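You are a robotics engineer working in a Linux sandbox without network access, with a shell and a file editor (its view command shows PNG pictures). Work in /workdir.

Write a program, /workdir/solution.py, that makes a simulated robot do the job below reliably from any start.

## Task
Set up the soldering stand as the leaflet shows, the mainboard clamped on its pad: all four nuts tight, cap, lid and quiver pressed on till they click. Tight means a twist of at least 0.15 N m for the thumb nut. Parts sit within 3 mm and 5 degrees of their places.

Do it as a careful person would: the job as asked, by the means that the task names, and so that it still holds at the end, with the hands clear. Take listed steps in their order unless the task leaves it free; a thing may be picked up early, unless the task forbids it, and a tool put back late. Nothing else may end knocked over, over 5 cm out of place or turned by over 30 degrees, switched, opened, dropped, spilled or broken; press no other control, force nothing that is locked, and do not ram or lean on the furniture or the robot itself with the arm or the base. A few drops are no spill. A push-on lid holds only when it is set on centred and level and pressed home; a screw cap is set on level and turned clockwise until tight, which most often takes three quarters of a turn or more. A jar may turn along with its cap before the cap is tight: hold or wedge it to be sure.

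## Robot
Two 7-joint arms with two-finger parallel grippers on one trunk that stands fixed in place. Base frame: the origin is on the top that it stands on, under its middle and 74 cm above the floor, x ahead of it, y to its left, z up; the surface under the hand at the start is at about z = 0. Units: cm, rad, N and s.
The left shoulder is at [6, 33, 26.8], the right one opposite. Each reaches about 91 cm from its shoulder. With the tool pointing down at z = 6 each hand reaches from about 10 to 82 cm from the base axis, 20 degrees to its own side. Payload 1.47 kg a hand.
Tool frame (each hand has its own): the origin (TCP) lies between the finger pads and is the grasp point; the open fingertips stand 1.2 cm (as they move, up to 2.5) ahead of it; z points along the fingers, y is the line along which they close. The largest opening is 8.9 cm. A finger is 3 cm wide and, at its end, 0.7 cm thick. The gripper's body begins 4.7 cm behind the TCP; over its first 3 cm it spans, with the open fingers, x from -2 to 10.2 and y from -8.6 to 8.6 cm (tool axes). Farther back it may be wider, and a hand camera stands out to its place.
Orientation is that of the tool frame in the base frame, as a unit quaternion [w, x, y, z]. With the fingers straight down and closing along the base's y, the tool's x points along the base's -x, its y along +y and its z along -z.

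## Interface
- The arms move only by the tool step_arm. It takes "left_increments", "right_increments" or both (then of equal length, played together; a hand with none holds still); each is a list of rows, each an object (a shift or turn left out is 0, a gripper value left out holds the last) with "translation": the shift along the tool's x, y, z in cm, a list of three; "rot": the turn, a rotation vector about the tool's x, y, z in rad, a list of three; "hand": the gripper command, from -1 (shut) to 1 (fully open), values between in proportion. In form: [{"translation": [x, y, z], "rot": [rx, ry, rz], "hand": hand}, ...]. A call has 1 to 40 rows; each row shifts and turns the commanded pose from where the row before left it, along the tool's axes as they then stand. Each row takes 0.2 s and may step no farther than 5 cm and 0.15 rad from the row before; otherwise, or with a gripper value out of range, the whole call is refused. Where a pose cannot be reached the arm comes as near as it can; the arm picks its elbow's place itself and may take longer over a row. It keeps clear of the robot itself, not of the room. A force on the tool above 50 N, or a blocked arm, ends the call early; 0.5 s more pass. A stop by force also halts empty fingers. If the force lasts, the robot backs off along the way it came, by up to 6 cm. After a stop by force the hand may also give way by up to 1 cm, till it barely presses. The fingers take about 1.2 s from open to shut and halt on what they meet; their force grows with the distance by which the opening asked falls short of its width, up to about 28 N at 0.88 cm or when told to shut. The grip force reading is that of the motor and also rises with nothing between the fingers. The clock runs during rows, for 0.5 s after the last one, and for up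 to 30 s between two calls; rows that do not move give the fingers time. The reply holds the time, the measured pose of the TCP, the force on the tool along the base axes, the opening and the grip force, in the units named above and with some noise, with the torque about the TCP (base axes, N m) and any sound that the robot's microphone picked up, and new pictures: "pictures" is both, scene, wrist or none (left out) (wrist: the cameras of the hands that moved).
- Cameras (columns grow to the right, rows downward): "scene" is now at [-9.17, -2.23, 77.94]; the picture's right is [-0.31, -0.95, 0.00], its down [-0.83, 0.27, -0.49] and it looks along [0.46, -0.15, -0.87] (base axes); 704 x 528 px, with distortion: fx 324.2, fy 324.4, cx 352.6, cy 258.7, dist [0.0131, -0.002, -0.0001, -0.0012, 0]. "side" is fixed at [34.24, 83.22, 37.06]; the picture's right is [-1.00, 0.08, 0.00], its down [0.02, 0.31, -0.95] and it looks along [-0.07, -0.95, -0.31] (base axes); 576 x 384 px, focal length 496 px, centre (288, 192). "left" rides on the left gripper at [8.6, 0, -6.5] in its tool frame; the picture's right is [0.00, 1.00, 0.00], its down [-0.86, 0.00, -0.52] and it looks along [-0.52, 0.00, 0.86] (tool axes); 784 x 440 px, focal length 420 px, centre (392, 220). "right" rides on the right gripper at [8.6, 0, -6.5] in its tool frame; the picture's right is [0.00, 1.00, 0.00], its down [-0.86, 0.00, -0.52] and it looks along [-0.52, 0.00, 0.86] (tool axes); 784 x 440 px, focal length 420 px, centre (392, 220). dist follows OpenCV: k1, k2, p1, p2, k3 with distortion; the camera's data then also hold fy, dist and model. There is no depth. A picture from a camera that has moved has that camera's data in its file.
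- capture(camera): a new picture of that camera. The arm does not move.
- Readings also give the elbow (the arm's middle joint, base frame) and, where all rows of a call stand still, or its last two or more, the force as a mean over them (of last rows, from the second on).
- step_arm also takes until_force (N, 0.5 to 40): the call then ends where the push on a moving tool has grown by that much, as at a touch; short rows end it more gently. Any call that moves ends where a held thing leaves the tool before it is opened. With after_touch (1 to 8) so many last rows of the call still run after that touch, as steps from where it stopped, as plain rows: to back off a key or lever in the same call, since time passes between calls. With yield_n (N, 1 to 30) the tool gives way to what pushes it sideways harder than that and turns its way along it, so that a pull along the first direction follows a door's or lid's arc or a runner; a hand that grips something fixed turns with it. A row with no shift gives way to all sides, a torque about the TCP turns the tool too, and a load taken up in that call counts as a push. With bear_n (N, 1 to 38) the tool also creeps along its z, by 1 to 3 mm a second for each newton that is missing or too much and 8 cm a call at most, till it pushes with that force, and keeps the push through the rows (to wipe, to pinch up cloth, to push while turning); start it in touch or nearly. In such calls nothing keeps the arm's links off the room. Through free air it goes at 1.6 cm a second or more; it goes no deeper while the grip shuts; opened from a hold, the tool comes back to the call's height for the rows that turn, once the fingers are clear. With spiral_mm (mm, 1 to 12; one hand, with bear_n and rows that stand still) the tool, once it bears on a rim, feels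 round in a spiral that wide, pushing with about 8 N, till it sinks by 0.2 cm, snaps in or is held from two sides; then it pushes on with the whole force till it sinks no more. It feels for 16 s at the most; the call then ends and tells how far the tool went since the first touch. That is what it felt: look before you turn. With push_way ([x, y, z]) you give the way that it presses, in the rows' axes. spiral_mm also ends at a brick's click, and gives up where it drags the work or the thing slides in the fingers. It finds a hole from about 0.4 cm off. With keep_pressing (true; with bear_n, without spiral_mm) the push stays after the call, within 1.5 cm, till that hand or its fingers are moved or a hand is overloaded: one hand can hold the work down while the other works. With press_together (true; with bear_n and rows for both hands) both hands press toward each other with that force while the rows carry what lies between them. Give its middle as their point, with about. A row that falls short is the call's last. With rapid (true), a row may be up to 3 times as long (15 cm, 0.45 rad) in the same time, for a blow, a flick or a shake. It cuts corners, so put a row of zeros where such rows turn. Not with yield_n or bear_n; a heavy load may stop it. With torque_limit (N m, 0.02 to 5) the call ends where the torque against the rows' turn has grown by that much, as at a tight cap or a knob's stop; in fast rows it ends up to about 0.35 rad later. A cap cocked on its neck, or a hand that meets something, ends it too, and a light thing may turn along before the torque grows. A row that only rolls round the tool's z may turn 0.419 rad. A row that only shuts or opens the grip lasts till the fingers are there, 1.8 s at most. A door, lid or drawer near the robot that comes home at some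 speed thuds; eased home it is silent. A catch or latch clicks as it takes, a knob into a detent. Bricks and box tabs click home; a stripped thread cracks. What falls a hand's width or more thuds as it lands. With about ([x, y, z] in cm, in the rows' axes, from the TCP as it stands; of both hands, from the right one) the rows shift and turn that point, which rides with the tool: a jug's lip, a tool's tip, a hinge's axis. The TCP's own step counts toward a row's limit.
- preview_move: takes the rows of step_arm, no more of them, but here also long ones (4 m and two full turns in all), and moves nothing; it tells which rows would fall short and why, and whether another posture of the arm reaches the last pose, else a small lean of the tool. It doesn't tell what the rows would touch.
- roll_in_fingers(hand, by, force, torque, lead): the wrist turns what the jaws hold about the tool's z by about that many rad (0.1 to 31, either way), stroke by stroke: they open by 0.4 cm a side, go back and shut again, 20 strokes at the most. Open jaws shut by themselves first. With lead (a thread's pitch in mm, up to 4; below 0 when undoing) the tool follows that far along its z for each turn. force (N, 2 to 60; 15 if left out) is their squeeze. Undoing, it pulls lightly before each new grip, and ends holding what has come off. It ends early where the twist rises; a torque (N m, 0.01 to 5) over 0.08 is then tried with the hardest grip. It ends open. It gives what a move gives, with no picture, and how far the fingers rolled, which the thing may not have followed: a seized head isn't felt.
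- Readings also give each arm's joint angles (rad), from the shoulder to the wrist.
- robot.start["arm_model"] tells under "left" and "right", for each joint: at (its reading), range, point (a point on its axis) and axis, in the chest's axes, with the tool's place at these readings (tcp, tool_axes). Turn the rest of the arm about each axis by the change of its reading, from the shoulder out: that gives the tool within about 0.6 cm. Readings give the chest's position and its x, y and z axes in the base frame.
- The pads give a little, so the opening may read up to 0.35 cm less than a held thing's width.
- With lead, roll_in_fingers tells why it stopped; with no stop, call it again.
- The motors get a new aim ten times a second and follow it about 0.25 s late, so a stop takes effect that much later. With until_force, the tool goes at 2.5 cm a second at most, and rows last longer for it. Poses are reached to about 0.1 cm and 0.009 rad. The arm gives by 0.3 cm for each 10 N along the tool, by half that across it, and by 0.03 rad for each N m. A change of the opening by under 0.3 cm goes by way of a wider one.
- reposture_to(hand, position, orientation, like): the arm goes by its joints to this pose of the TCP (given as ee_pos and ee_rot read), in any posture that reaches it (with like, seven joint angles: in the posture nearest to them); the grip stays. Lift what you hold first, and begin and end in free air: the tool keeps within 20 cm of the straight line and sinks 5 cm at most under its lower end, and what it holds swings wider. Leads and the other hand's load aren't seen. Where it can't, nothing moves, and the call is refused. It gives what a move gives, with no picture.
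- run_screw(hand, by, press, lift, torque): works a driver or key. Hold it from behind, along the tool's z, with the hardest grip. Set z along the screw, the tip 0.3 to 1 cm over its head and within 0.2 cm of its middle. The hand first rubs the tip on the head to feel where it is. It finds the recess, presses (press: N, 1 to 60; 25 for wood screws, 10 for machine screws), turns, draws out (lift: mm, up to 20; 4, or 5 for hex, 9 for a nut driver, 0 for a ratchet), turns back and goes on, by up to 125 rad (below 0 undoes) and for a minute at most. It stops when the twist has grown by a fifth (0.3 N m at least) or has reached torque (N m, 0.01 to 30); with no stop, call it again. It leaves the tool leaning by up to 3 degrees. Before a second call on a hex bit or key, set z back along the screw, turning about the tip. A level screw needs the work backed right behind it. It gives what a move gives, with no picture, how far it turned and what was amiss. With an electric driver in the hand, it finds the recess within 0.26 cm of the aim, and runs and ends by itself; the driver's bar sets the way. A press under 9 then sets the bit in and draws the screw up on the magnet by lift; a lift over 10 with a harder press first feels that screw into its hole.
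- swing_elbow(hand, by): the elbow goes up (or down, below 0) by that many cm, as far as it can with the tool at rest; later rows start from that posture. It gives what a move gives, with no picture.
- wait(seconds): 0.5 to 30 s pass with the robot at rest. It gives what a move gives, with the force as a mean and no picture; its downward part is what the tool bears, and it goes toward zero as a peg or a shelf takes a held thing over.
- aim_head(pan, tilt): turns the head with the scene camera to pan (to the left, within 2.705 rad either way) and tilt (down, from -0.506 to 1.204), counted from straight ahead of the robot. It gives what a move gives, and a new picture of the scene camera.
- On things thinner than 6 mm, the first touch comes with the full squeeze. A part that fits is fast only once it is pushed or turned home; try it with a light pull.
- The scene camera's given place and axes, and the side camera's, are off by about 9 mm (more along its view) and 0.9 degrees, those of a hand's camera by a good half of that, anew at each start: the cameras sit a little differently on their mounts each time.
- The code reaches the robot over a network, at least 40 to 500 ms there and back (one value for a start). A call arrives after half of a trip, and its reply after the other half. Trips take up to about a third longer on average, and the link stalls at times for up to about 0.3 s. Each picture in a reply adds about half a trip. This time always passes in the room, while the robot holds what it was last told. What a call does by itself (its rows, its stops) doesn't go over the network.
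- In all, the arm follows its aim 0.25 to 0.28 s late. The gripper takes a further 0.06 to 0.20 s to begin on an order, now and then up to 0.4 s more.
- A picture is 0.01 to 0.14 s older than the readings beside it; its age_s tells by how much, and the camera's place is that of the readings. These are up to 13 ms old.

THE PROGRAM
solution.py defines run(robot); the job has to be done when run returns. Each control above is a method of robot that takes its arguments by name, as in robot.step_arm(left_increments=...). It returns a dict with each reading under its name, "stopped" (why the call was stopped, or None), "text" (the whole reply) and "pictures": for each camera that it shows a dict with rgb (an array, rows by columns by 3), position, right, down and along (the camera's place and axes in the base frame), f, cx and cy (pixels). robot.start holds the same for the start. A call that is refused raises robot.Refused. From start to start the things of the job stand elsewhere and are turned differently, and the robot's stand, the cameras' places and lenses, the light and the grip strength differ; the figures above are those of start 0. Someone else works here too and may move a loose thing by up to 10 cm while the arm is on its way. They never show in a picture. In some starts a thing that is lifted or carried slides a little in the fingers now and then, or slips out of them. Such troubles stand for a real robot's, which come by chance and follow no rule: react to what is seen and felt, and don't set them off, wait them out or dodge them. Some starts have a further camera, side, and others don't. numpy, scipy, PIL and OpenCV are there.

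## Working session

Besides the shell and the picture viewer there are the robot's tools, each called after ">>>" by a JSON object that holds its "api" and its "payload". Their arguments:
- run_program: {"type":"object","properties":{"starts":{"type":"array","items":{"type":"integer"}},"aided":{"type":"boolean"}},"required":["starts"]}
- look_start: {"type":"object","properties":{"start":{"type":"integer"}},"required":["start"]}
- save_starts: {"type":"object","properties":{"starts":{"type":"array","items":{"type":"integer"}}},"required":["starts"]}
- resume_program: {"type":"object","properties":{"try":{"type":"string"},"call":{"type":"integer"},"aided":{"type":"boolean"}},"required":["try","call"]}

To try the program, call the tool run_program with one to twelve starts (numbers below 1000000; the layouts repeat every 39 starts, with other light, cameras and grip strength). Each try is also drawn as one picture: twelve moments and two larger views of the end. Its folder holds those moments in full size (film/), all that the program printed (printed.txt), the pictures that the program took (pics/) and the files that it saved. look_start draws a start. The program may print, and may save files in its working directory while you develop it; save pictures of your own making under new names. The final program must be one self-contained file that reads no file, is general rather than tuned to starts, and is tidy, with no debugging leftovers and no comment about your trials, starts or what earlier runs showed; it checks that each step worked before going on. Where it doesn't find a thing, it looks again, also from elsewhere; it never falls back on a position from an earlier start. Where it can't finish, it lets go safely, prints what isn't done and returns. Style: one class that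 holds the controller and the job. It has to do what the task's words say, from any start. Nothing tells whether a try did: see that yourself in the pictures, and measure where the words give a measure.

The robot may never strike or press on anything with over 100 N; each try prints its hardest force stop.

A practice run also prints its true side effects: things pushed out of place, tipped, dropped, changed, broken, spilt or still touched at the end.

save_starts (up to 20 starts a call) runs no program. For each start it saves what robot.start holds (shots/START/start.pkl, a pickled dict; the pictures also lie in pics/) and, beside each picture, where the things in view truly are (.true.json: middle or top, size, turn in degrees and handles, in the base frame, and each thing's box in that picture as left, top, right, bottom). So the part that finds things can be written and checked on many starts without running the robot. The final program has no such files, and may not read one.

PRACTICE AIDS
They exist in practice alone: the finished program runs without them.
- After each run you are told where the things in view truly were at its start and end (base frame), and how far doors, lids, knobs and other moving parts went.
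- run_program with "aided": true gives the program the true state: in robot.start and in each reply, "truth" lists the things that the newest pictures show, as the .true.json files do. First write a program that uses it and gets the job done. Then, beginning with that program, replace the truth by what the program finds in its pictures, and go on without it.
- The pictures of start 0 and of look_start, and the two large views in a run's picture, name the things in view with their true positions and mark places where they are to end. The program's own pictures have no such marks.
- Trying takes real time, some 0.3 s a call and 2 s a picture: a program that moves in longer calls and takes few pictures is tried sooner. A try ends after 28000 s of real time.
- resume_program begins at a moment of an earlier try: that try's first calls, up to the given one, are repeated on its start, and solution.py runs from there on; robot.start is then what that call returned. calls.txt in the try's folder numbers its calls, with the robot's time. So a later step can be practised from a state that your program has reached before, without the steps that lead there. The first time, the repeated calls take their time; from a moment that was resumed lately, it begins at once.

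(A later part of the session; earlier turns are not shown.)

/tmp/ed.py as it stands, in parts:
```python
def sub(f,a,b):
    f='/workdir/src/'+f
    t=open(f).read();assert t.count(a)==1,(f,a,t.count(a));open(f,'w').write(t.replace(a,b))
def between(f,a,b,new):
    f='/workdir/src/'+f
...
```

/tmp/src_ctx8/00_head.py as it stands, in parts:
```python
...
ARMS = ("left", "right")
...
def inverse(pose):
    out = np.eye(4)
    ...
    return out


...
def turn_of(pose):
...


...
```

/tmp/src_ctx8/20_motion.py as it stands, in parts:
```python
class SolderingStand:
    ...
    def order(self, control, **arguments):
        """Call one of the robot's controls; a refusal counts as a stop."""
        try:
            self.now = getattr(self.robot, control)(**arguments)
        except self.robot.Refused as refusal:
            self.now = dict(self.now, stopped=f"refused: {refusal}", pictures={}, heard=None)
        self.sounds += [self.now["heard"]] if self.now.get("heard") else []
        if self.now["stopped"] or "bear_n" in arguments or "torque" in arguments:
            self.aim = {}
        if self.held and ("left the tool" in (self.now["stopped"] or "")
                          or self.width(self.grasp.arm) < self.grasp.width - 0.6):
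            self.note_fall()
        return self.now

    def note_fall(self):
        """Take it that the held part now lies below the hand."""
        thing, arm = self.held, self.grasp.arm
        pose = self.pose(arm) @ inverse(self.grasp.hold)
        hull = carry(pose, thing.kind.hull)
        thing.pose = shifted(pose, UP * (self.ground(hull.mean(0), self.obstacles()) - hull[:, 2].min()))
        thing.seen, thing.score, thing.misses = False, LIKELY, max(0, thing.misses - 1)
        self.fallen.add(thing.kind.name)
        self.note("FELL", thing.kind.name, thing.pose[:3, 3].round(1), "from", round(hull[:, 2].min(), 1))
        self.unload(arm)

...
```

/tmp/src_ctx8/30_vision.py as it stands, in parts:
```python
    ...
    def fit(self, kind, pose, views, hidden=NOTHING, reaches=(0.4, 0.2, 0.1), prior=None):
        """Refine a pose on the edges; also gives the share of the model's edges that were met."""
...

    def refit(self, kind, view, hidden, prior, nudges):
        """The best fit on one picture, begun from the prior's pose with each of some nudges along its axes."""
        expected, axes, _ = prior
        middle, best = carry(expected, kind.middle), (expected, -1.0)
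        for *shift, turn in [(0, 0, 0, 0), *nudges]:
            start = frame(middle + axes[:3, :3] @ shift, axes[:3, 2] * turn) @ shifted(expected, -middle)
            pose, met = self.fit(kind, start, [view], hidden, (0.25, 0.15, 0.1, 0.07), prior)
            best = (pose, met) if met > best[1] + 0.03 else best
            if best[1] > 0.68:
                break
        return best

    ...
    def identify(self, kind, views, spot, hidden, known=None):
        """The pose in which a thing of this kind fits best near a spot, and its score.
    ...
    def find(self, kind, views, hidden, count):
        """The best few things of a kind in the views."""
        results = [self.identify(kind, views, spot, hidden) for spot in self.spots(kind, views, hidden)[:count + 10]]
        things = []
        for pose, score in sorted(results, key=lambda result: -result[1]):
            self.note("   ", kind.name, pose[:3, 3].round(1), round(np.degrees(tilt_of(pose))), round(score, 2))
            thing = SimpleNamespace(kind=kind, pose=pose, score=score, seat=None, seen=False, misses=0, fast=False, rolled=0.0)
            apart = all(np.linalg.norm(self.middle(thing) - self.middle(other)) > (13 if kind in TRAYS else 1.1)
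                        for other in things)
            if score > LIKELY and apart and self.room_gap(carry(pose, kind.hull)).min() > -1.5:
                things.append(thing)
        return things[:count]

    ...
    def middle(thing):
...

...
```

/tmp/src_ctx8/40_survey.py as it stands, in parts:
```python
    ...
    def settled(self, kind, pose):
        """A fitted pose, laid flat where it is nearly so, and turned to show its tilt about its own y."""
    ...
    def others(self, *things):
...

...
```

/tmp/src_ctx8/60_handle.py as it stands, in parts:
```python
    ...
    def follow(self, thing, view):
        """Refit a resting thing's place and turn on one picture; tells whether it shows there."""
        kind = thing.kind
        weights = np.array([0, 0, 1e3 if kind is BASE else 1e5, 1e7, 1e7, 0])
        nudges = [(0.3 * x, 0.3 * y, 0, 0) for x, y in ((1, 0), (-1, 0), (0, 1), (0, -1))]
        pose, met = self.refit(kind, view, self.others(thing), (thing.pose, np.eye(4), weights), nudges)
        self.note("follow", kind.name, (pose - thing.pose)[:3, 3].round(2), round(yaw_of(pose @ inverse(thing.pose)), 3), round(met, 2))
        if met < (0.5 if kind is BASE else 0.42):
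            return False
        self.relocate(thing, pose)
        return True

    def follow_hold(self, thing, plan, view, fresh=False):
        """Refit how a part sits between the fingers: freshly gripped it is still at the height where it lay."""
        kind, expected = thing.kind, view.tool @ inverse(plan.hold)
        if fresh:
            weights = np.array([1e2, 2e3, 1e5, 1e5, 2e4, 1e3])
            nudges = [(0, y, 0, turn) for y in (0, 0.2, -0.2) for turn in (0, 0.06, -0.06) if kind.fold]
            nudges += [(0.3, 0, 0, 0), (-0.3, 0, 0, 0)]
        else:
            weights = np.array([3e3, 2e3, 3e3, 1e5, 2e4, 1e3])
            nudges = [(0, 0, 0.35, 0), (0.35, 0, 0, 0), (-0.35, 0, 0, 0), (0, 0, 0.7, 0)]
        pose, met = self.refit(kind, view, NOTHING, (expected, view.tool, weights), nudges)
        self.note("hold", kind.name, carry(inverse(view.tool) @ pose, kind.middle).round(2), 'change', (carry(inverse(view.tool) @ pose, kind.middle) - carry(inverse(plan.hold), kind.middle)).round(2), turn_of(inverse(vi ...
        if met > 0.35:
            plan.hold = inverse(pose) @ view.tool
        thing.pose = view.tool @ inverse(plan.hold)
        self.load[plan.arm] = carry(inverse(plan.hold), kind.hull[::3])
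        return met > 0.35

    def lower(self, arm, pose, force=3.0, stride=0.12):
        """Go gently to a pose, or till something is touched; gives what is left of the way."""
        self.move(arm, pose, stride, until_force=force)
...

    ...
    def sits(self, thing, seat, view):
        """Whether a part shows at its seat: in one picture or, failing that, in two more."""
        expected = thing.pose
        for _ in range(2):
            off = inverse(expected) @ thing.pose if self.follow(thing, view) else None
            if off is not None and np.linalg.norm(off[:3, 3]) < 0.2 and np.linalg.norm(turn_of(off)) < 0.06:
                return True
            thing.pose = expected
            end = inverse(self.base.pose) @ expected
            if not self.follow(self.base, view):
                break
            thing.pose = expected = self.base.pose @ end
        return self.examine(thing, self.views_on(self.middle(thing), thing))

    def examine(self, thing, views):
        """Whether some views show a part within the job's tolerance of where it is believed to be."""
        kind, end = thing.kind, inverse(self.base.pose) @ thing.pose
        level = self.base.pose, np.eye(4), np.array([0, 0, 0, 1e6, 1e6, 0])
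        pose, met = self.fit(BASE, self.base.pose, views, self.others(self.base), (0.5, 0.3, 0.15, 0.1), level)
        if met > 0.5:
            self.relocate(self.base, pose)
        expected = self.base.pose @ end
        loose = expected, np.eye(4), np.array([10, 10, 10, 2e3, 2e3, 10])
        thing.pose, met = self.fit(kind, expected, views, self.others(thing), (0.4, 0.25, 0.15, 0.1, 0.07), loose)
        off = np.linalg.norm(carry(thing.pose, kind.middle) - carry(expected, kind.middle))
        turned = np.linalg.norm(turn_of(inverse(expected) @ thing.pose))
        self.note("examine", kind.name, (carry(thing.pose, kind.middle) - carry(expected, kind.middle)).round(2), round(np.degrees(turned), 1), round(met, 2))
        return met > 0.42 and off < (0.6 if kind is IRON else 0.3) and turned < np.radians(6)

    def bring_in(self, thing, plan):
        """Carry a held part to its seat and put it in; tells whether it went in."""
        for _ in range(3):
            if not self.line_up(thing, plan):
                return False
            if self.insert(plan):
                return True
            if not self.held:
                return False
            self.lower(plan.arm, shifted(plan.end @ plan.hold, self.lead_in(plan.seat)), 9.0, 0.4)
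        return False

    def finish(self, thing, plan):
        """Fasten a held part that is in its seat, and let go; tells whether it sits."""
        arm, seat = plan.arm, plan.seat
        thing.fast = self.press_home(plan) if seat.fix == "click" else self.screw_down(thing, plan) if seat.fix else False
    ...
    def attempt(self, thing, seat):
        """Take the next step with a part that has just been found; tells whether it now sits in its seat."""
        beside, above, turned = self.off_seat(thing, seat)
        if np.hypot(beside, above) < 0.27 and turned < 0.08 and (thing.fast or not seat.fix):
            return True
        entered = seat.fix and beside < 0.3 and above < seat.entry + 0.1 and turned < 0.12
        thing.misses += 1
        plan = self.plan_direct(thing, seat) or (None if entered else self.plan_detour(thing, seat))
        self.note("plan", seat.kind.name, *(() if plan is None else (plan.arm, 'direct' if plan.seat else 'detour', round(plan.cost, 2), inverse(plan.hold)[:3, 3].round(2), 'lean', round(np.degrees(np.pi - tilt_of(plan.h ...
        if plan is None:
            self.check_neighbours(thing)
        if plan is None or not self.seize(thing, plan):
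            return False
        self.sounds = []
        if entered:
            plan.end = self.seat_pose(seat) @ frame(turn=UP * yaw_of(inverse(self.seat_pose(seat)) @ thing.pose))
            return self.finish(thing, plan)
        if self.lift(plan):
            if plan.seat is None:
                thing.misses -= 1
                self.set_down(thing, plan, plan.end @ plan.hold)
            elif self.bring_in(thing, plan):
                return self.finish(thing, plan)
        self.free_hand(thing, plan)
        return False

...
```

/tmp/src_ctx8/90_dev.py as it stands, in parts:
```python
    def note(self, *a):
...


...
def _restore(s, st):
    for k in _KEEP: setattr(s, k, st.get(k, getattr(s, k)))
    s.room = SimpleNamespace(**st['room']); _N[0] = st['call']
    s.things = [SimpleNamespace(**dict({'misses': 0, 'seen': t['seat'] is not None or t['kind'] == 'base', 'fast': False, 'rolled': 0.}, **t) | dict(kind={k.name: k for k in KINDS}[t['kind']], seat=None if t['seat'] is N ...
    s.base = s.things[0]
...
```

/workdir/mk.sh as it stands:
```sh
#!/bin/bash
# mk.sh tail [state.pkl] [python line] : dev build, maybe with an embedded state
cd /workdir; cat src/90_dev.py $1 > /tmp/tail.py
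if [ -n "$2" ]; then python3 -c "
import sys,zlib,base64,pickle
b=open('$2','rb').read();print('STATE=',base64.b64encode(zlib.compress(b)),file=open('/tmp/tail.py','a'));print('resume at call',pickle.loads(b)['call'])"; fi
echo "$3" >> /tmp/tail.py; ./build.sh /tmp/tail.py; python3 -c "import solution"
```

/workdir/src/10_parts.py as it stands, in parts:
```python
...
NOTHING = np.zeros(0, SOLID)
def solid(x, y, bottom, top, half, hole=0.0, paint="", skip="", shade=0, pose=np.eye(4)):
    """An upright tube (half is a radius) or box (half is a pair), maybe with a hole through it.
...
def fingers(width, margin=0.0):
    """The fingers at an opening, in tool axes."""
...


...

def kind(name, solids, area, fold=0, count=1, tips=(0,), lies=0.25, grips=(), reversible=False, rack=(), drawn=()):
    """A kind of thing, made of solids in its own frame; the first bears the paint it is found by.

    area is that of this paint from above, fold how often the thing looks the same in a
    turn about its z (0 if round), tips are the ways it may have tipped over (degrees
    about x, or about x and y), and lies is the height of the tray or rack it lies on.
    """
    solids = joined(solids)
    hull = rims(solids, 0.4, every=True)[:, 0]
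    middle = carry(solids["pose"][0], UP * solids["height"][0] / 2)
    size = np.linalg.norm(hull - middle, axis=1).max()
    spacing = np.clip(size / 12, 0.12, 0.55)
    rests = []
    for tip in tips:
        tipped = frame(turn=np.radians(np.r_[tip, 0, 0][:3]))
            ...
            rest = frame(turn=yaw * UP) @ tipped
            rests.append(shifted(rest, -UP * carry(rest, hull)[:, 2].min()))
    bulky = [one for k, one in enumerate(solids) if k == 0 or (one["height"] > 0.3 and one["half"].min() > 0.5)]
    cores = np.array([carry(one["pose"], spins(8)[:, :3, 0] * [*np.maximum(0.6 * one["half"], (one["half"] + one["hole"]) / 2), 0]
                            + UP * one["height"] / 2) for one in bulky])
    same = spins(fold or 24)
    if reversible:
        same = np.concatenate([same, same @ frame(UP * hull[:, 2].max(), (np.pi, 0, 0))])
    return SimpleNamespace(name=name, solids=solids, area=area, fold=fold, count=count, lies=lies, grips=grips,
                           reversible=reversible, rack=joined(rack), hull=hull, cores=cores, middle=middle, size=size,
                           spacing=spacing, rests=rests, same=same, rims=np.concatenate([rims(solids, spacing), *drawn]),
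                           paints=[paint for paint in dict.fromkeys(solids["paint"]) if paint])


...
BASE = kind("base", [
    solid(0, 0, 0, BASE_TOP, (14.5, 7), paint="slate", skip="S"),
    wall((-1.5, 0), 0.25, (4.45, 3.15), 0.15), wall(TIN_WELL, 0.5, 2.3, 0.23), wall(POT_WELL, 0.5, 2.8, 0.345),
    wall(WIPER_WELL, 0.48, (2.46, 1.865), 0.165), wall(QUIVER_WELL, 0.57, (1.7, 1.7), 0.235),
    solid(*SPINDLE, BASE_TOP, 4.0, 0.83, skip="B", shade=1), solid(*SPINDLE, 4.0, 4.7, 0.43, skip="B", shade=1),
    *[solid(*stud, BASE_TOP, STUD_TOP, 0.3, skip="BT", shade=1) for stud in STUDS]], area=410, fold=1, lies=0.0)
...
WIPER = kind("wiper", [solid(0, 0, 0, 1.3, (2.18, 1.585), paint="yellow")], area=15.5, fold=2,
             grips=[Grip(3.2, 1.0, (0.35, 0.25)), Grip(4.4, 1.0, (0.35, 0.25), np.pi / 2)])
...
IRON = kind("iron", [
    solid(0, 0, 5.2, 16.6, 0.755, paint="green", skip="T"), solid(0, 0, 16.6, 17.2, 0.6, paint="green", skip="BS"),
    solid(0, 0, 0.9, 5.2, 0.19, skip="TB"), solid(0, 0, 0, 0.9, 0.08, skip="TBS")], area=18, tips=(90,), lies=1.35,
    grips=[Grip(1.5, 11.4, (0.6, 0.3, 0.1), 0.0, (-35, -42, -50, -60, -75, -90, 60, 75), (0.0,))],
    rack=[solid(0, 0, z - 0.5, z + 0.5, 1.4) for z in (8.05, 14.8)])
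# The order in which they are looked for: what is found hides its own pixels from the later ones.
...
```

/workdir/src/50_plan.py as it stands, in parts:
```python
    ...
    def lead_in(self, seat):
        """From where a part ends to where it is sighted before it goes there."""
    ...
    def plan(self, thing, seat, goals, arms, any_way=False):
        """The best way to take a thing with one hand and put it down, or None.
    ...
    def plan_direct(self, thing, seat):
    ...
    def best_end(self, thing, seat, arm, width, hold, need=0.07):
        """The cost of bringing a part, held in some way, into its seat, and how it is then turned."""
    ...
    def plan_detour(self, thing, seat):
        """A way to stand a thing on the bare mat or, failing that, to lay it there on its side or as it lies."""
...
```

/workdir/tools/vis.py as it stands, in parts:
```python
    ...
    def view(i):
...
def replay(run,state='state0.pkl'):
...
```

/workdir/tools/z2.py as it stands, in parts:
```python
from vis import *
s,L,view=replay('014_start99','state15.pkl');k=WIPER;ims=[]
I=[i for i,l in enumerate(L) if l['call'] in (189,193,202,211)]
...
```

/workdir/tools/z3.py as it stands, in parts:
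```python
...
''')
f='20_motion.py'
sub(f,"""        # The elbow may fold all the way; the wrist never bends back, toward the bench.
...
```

```bash
cd /workdir/tools; python3 - <<'E'
from ed import *
sub('30_vision.py','''    def refit(self, kind, view, hidden, prior, nudges):
        """The best fit on one picture, begun from the prior's pose with each of some nudges along its axes."""
        expected, axes, _ = prior
''','''    def refit(self, kind, view, hidden, prior, nudges, enough=0.68):
        """The best fit on one picture, begun from the prior's pose with each of some nudges along its axes."""
        expected, axes, weights = prior
''')
sub('30_vision.py','''hidden, (0.25, 0.15, 0.1, 0.07), prior)
            best = (pose, met) if met > best[1] + 0.03 else best
            if best[1] > 0.68:''','''hidden, (0.25, 0.15, 0.1, 0.07), (start, axes, weights))
            best = (pose, met) if met > best[1] + 0.03 else best
            if best[1] > enough:''')
sub('60_handle.py','''        nudges = [(0.3 * x, 0.3 * y, 0, 0) for x, y in ((1, 0), (-1, 0), (0, 1), (0, -1))]
''','''        nudges = (0.45 if kind is BASE else 0.3) * np.array([(1, 0, 0, 0), (-1, 0, 0, 0), (0, 1, 0, 0), (0, -1, 0, 0)])
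''')
sub('60_handle.py','if met < (0.5 if kind is BASE else 0.42):','if met < (0.45 if kind is BASE else 0.42):')
between('60_handle.py','    def follow_hold(','        self.note("hold"','''    def follow_hold(self, thing, plan, view, fresh=False):
        """Refit how a part sits between the fingers.

        Freshly gripped it is still at the height where it lay; later on it may have slid, mostly along the fingers.
        """
        kind, expected = thing.kind, view.tool @ inverse(plan.hold)

        def search(weights, nudges, enough):
            return self.refit(kind, view, NOTHING, (expected, view.tool, np.array(weights)), nudges, enough)

        if fresh:
            nudges = [(0, y, 0, turn) for y in (0, 0.2, -0.2) for turn in (0, 0.06, -0.06) if kind.fold]
            pose, met = search([1e2, 2e3, 1e5, 1e5, 2e4, 1e3], nudges + [(0.3, 0, 0, 0), (-0.3, 0, 0, 0)], 0.68)
            plan.met = met
        else:
            pose, met = search([1e4, 2e3, 1e2, 1e5, 1e4, 1e3], [(0, 0, z, 0) for z in (0.3, 0.6, 0.9)], plan.met - 0.08)
            if met < plan.met - 0.12:
                wide = search([30, 2e3, 30, 1e5, 3e2, 1e3], list(product((0, 0.4, -0.4), [0], (0, 0.4, 0.8), [0])), plan.met)
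                pose, met = wide if wide[1] > met + 0.1 else (pose, met)
''')
sub('60_handle.py','''            self.lower(plan.arm, shifted(plan.end @ plan.hold, self.lead_in(plan.seat)), 9.0, 0.4)
        return False
''','''            self.lower(plan.arm, shifted(plan.end @ plan.hold, self.lead_in(plan.seat)), 9.0, 0.4)
            self.shunned.append((plan.arm, plan.end @ plan.hold))
            other = self.best_end(thing, plan.seat, plan.arm, plan.width, plan.hold, -0.15)[1]
            plan.end = plan.end if other is None else other
        return False
''')
sub('60_handle.py','''np.linalg.norm(off[:3, 3]) < 0.2 and np.linalg.norm(turn_of(off)) < 0.06:''','''np.linalg.norm(off[:3, 3]) < 0.2 + thing.kind.play and np.linalg.norm(turn_of(off)) < 0.06:''')
sub('60_handle.py','''        thing.pose, met = self.fit(kind, expected, views, self.others(thing), (0.4, 0.25, 0.15, 0.1, 0.07), loose)
''','''        reaches = (0.4 + kind.play, 0.25 + kind.play / 2, 0.15, 0.1, 0.07)
        thing.pose, met = self.fit(kind, expected, views, self.others(thing), reaches, loose)
''')
sub('60_handle.py','return met > 0.42 and off < (0.6 if kind is IRON else 0.3) and turned < np.radians(6)','return met > 0.42 and off < 0.3 + kind.play and turned < 0.1 + kind.play / 10')
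sub('60_handle.py','''        if np.hypot(beside, above) < 0.27 and turned < 0.08 and (thing.fast or not seat.fix):
            return True
''','''        play = thing.kind.play
        if np.hypot(beside, above) < 0.27 + play and turned < 0.08 + play / 10 and (thing.fast or not seat.fix):
            return True
''')
sub('60_handle.py','''        plan = self.plan_direct(thing, seat) or (None if entered else self.plan_detour(thing, seat))
''','''        plan = self.plan_direct(thing, seat)
        if not entered and (plan is None or (plan.cost > 4.5 and not thing.shifted)):
            plan, thing.shifted = self.plan_detour(thing, seat) or plan, True
''')
sub('30_vision.py','''thing = SimpleNamespace(kind=kind, pose=pose, score=score, seat=None, seen=False, misses=0, fast=False, rolled=0.0)''',
'''thing = SimpleNamespace(kind=kind, pose=pose, score=score, seat=None, seen=False, misses=0,
                                    shifted=False, fast=False, rolled=0.0)''')
sub('90_dev.py',"{'misses': 0,","{'misses': 0, 'shifted': False,")
sub('10_parts.py','reversible=False, rack=(), drawn=()):','reversible=False, rack=(), drawn=(),\n         play=0.0):')
sub('10_parts.py','''about x, or about x and y), and lies is the height of the tray or rack it lies on.
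''','''about x, or about x and y), lies is the height of the tray or rack it lies on, and
    play how far it may lean over in its seat.
''')
sub('10_parts.py','lies=lies, grips=grips,\n','lies=lies, grips=grips, play=play,\n')
sub('10_parts.py','rack=[solid(0, 0, z - 0.5, z + 0.5, 1.4) for z in (8.05, 14.8)])','rack=[solid(0, 0, z - 0.5, z + 0.5, 1.4) for z in (8.05, 14.8)], play=0.7)')
sub('20_motion.py','''        if self.now["stopped"] or "bear_n" in arguments''','''        if "pop" in (self.now.get("heard") or ""):
            self.note_pop()
        if self.now["stopped"] or "bear_n" in arguments''')
sub('20_motion.py','''    def note_fall(self):''','''    def note_pop(self):
        """Take it that the clicked part nearest to a hand has come loose."""
        clicked = [thing for thing in self.things if thing.seat and thing.seat.fix == "click"]
        if clicked:
            thing = min(clicked, key=lambda thing: min(
                np.linalg.norm(self.pose(arm)[:2, 3] - thing.pose[:2, 3]) + self.pose(arm)[2, 3] for arm in ARMS))
            thing.seat, thing.fast = None, False

    def note_fall(self):''')
E
cd ..; ./mk.sh ex4.py; cd tools; (timeout 560 python3 t_plan.py 21 20 28 > /tmp/p1.txt 2>&1 &) ; timeout 560 python3 t_plan.py 7 13 27 8 15 25 > /tmp/p2.txt 2>&1; cat /tmp/p1.txt /tmp/p2.txt | cut -c1-130
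```

```text
21 [32.  8.] 91 19s 
   quiver@[ 18. -27.] t80 l c2.5 sl[20, 20] DETOUR off[ 1.3 -0.   1.6] to[40. 53.] tilt80 9s
   quiver@[39. 53.] t80 l c2.4 sl[50, 30] DETOUR off[ 1.6 -0.   4.3] to[39. 53.] tilt0 7s
   iron@[ 31. -29.] t90 l c3.9 sl[15, 51] 0s
20 [ 28. -37.] -90 24s 
   pad@[19.  3.] t0 r c2.5 sl[10, 10] 0s
   spacer@[ 15. -33.] t0 r c2.8 sl[30, 30] DETOUR off[1.4 0.  2.7] to[ 12. -84.] tilt0 13s
   spacer@[ 16. -39.] t0 r c3.1 sl[20, 20] 1s
   spacer@[ 24. -13.] t83 NONE 5s
   nut@[ 39. -25.] t17 l c3.3 sl[17, 0] 0s
   nut@[40.  7.] t18 r c2.5 sl[18, 0] 0s
   nut@[32. -6.] t20 r c1.9 sl[20, 0] 0s
   iron@[ 17. -76.] t90 r c2.0 sl[48, 17] 0s
28 [ 23. -23.] -90 47s 
   pad@[37. 19.] t0 l c2.7 sl[10, 10] 0s
   spacer@[40. -4.] t14 r c1.9 sl[14, 0] 1s
   spacer@[24. -5.] t88 l c3.9 sl[68, 10] DETOUR off[-0.9  0.   2.7] to[47. 14.] tilt10 10s
   spacer@[47. 14.] t0 l c1.5 sl[10, 10] 1s
   spacer@[20.  6.] t88 l c4.9 sl[68, 20] 0s
   nut@[  2. -11.] t0 NONE 14s
   nut@[10. 20.] t17 r c1.9 sl[13, 10] DETOUR off[-0.1  0.   2.9] to[ 48. -64.] tilt0 5s
   tin@[  4. -18.] t90 NONE 4s
   cap@[  7. -17.] t92 NONE 6s
   wiper@[ 36. -15.] t0 l c3.2 sl[10, 10] 1s
   iron@[ 24. -61.] t90 r c2.0 sl[48, 17] 0s
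7 [ 29. -22.] 0 8s 
   tin@[ 31. -69.] t0 r c2.2 sl[10, 10] 3s
   cap@[ 49. -51.] t0 r c2.3 sl[10, 10] 1s
   lid@[ 15. -44.] t0 r c2.8 sl[20, 20] 1s
   iron@[ 32. -62.] t90 r c2.3 sl[30, 35] 0s
13 [33. -2.] -90 14s 
   spacer@[52. 23.] t87 l c5.3 sl[3, 70] DETOUR off[-1.7  0.   2.4] to[20.  0.] tilt20 4s
   nut@[46. -6.] t21 r c2.0 sl[21, 0] 0s
   nut@[15. 35.] t0 l c2.1 sl[20, 20] DETOUR off[0.3 0.  3.1] to[20.  0.] tilt0 5s
   quiver@[ 60. -28.] t0 r c2.3 sl[20, 20] 0s
   iron@[ 30. -40.] t90 r c4.4 sl[21, 50] 0s
27 [34.  7.] -90 7s 
   mainboard@[22. 36.] t0 l c2.4 sl[20, 20] 0s
   nut@[53. 36.] t39 l c1.7 sl[39, 0] DETOUR off[-1.1  0.   2.7] to[54. 48.] tilt0 4s
   iron@[ 33. -27.] t90 l c3.8 sl[15, 50] 0s
8 [ 36. -26.] -87 8s 
   nut@[ 20. -24.] t18 r c2.0 sl[18, 0] 0s
   nut@[ 20. -34.] t28 r c1.7 sl[18, 10] DETOUR off[1.  0.  2.9] to[ 15. -68.] tilt0 5s
   cap@[ 31. -44.] t0 r c1.9 sl[10, 10] 1s
   iron@[ 33. -62.] t90 r c1.9 sl[48, 17] 0s
15 [32.  8.] -87 14s 
   spacer@[13. 26.] t0 l c2.7 sl[30, 30] DETOUR off[1.4 0.  2.7] to[18. 15.] tilt0 6s
   nut@[48.  2.] t18 l c1.8 sl[18, 0] 0s
   nut@[48. 45.] t40 l c1.6 sl[20, 20] DETOUR off[-0.3  0.   2.9] to[37. 51.] tilt0 5s
   iron@[ 33. -27.] t90 l c3.8 sl[15, 50] 0s
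25 [29. -6.] 10 46s 
   spacer@[14. 22.] t0 r c1.7 sl[10, 10] 1s
   nut@[ 5. 20.] t0 r c1.6 sl[10, 10] DETOUR off[-0.6  0.   2.9] to[ 51. -50.] tilt0 6s
   nut@[29. 11.] t40 l c1.6 sl[0, 40] DETOUR off[-1.6  0.   2.5] to[26.  6.] tilt0 36s
   reel@[ 17. -28.] t0 l c2.5 sl[20, 20] 0s
   quiver@[ 17. -38.] t0 r c2.3 sl[20, 20] 0s
   iron@[ 29. -42.] t90 r c3.9 sl[21, 50] 0s
```

```bash
cd /workdir
python3 tools/lg.py 014_start99 0 2000 "wiper" 8 | cut -c1-150
cat > tools/t_slide.py <<'E'
from vis import *
s,L,view=replay('014_start99','state15.pkl')
s.note=lambda *a:print(*a)
idx=[i for i,l in enumerate(L) if 'wiper' in l['tag']]
print([(i,L[i]['caller'],round(L[i]['t'])) for i in idx[:9]])
t=[t for t in s.things if t.kind is WIPER][0]
vs=[view(i) for i in idx[:2]]
t.pose=s.settled(WIPER,s.identify(WIPER,vs,s.middle(t),s.others(t),known=t.pose)[0])
s.follow(t,view(idx[2]));v=view(idx[3])
plan=SimpleNamespace(arm=v.arm,hold=inverse(t.pose)@v.tool)
s.follow_hold(t,plan,v,True)
for i in idx[4:7]:
    if L[i]['caller']=='line_up':
        t0=time.time();s.follow_hold(t,plan,view(i));print(round(time.time()-t0,1),'s')
E
cd tools; python3 t_slide.py
```

```text
391#174 ===== 15 wiper
404#181 locate wiper [34.89 -37.59 .12] 1 .91
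404#181 plan wiper right direct .3 [. . 3.11] lean 0 slants [0,0] to [35.8 15.2 1.1] 0 
410#185 follow wiper [. . -.] .005 .86
418#189 hold wiper [-.04 -.01 2.47] change [-.06 -.01 -.] [. -.012 -.008] .85
428#193 hold wiper [.02 -.01 2.52] change [.06 -. .05] [-. -.011 .003] .44
456#202 hold wiper [.07 -.01 2.57] change [.05 -.01 .05] [-. -.016 .005] .56
486#211 hold wiper [.13 -.02 2.62] change [.06 -. .05] [-. -.017 -.008] .73
... 14
[(54, 'views_from', 397), (55, 'views_from', 404), (56, 'seize', 410), (57, 'seize', 418), (58, 'line_up', 428), (59, 'line_up', 456), (60, 'line_up', 486), (61, 'views_from', 535), (62, 'views_from', 542)]
follow wiper [ 0.  0. -0.] 0.005 0.86
hold wiper [-0.03  0.02  2.47] change [-0.06 -0.03 -0.  ] [-0.   -0.01 -0.02] 0.83
hold wiper [-0.03  0.    2.93] change [ 0.   -0.02  0.46] [-0.   -0.01  0.01] 0.84
0.0 s
hold wiper [-0.03 -0.    2.91] change [ 0.   -0.01 -0.02] [-0.   -0.01  0.  ] 0.85
0.0 s
hold wiper [-0.03 -0.01  2.91] change [ 0. -0. -0.] [-0. -0. -0.] 0.86
0.0 s
```

```bash
cd /workdir; ./mk.sh ex4.py "" "CAP=2600"
```

```text
(no output)
```

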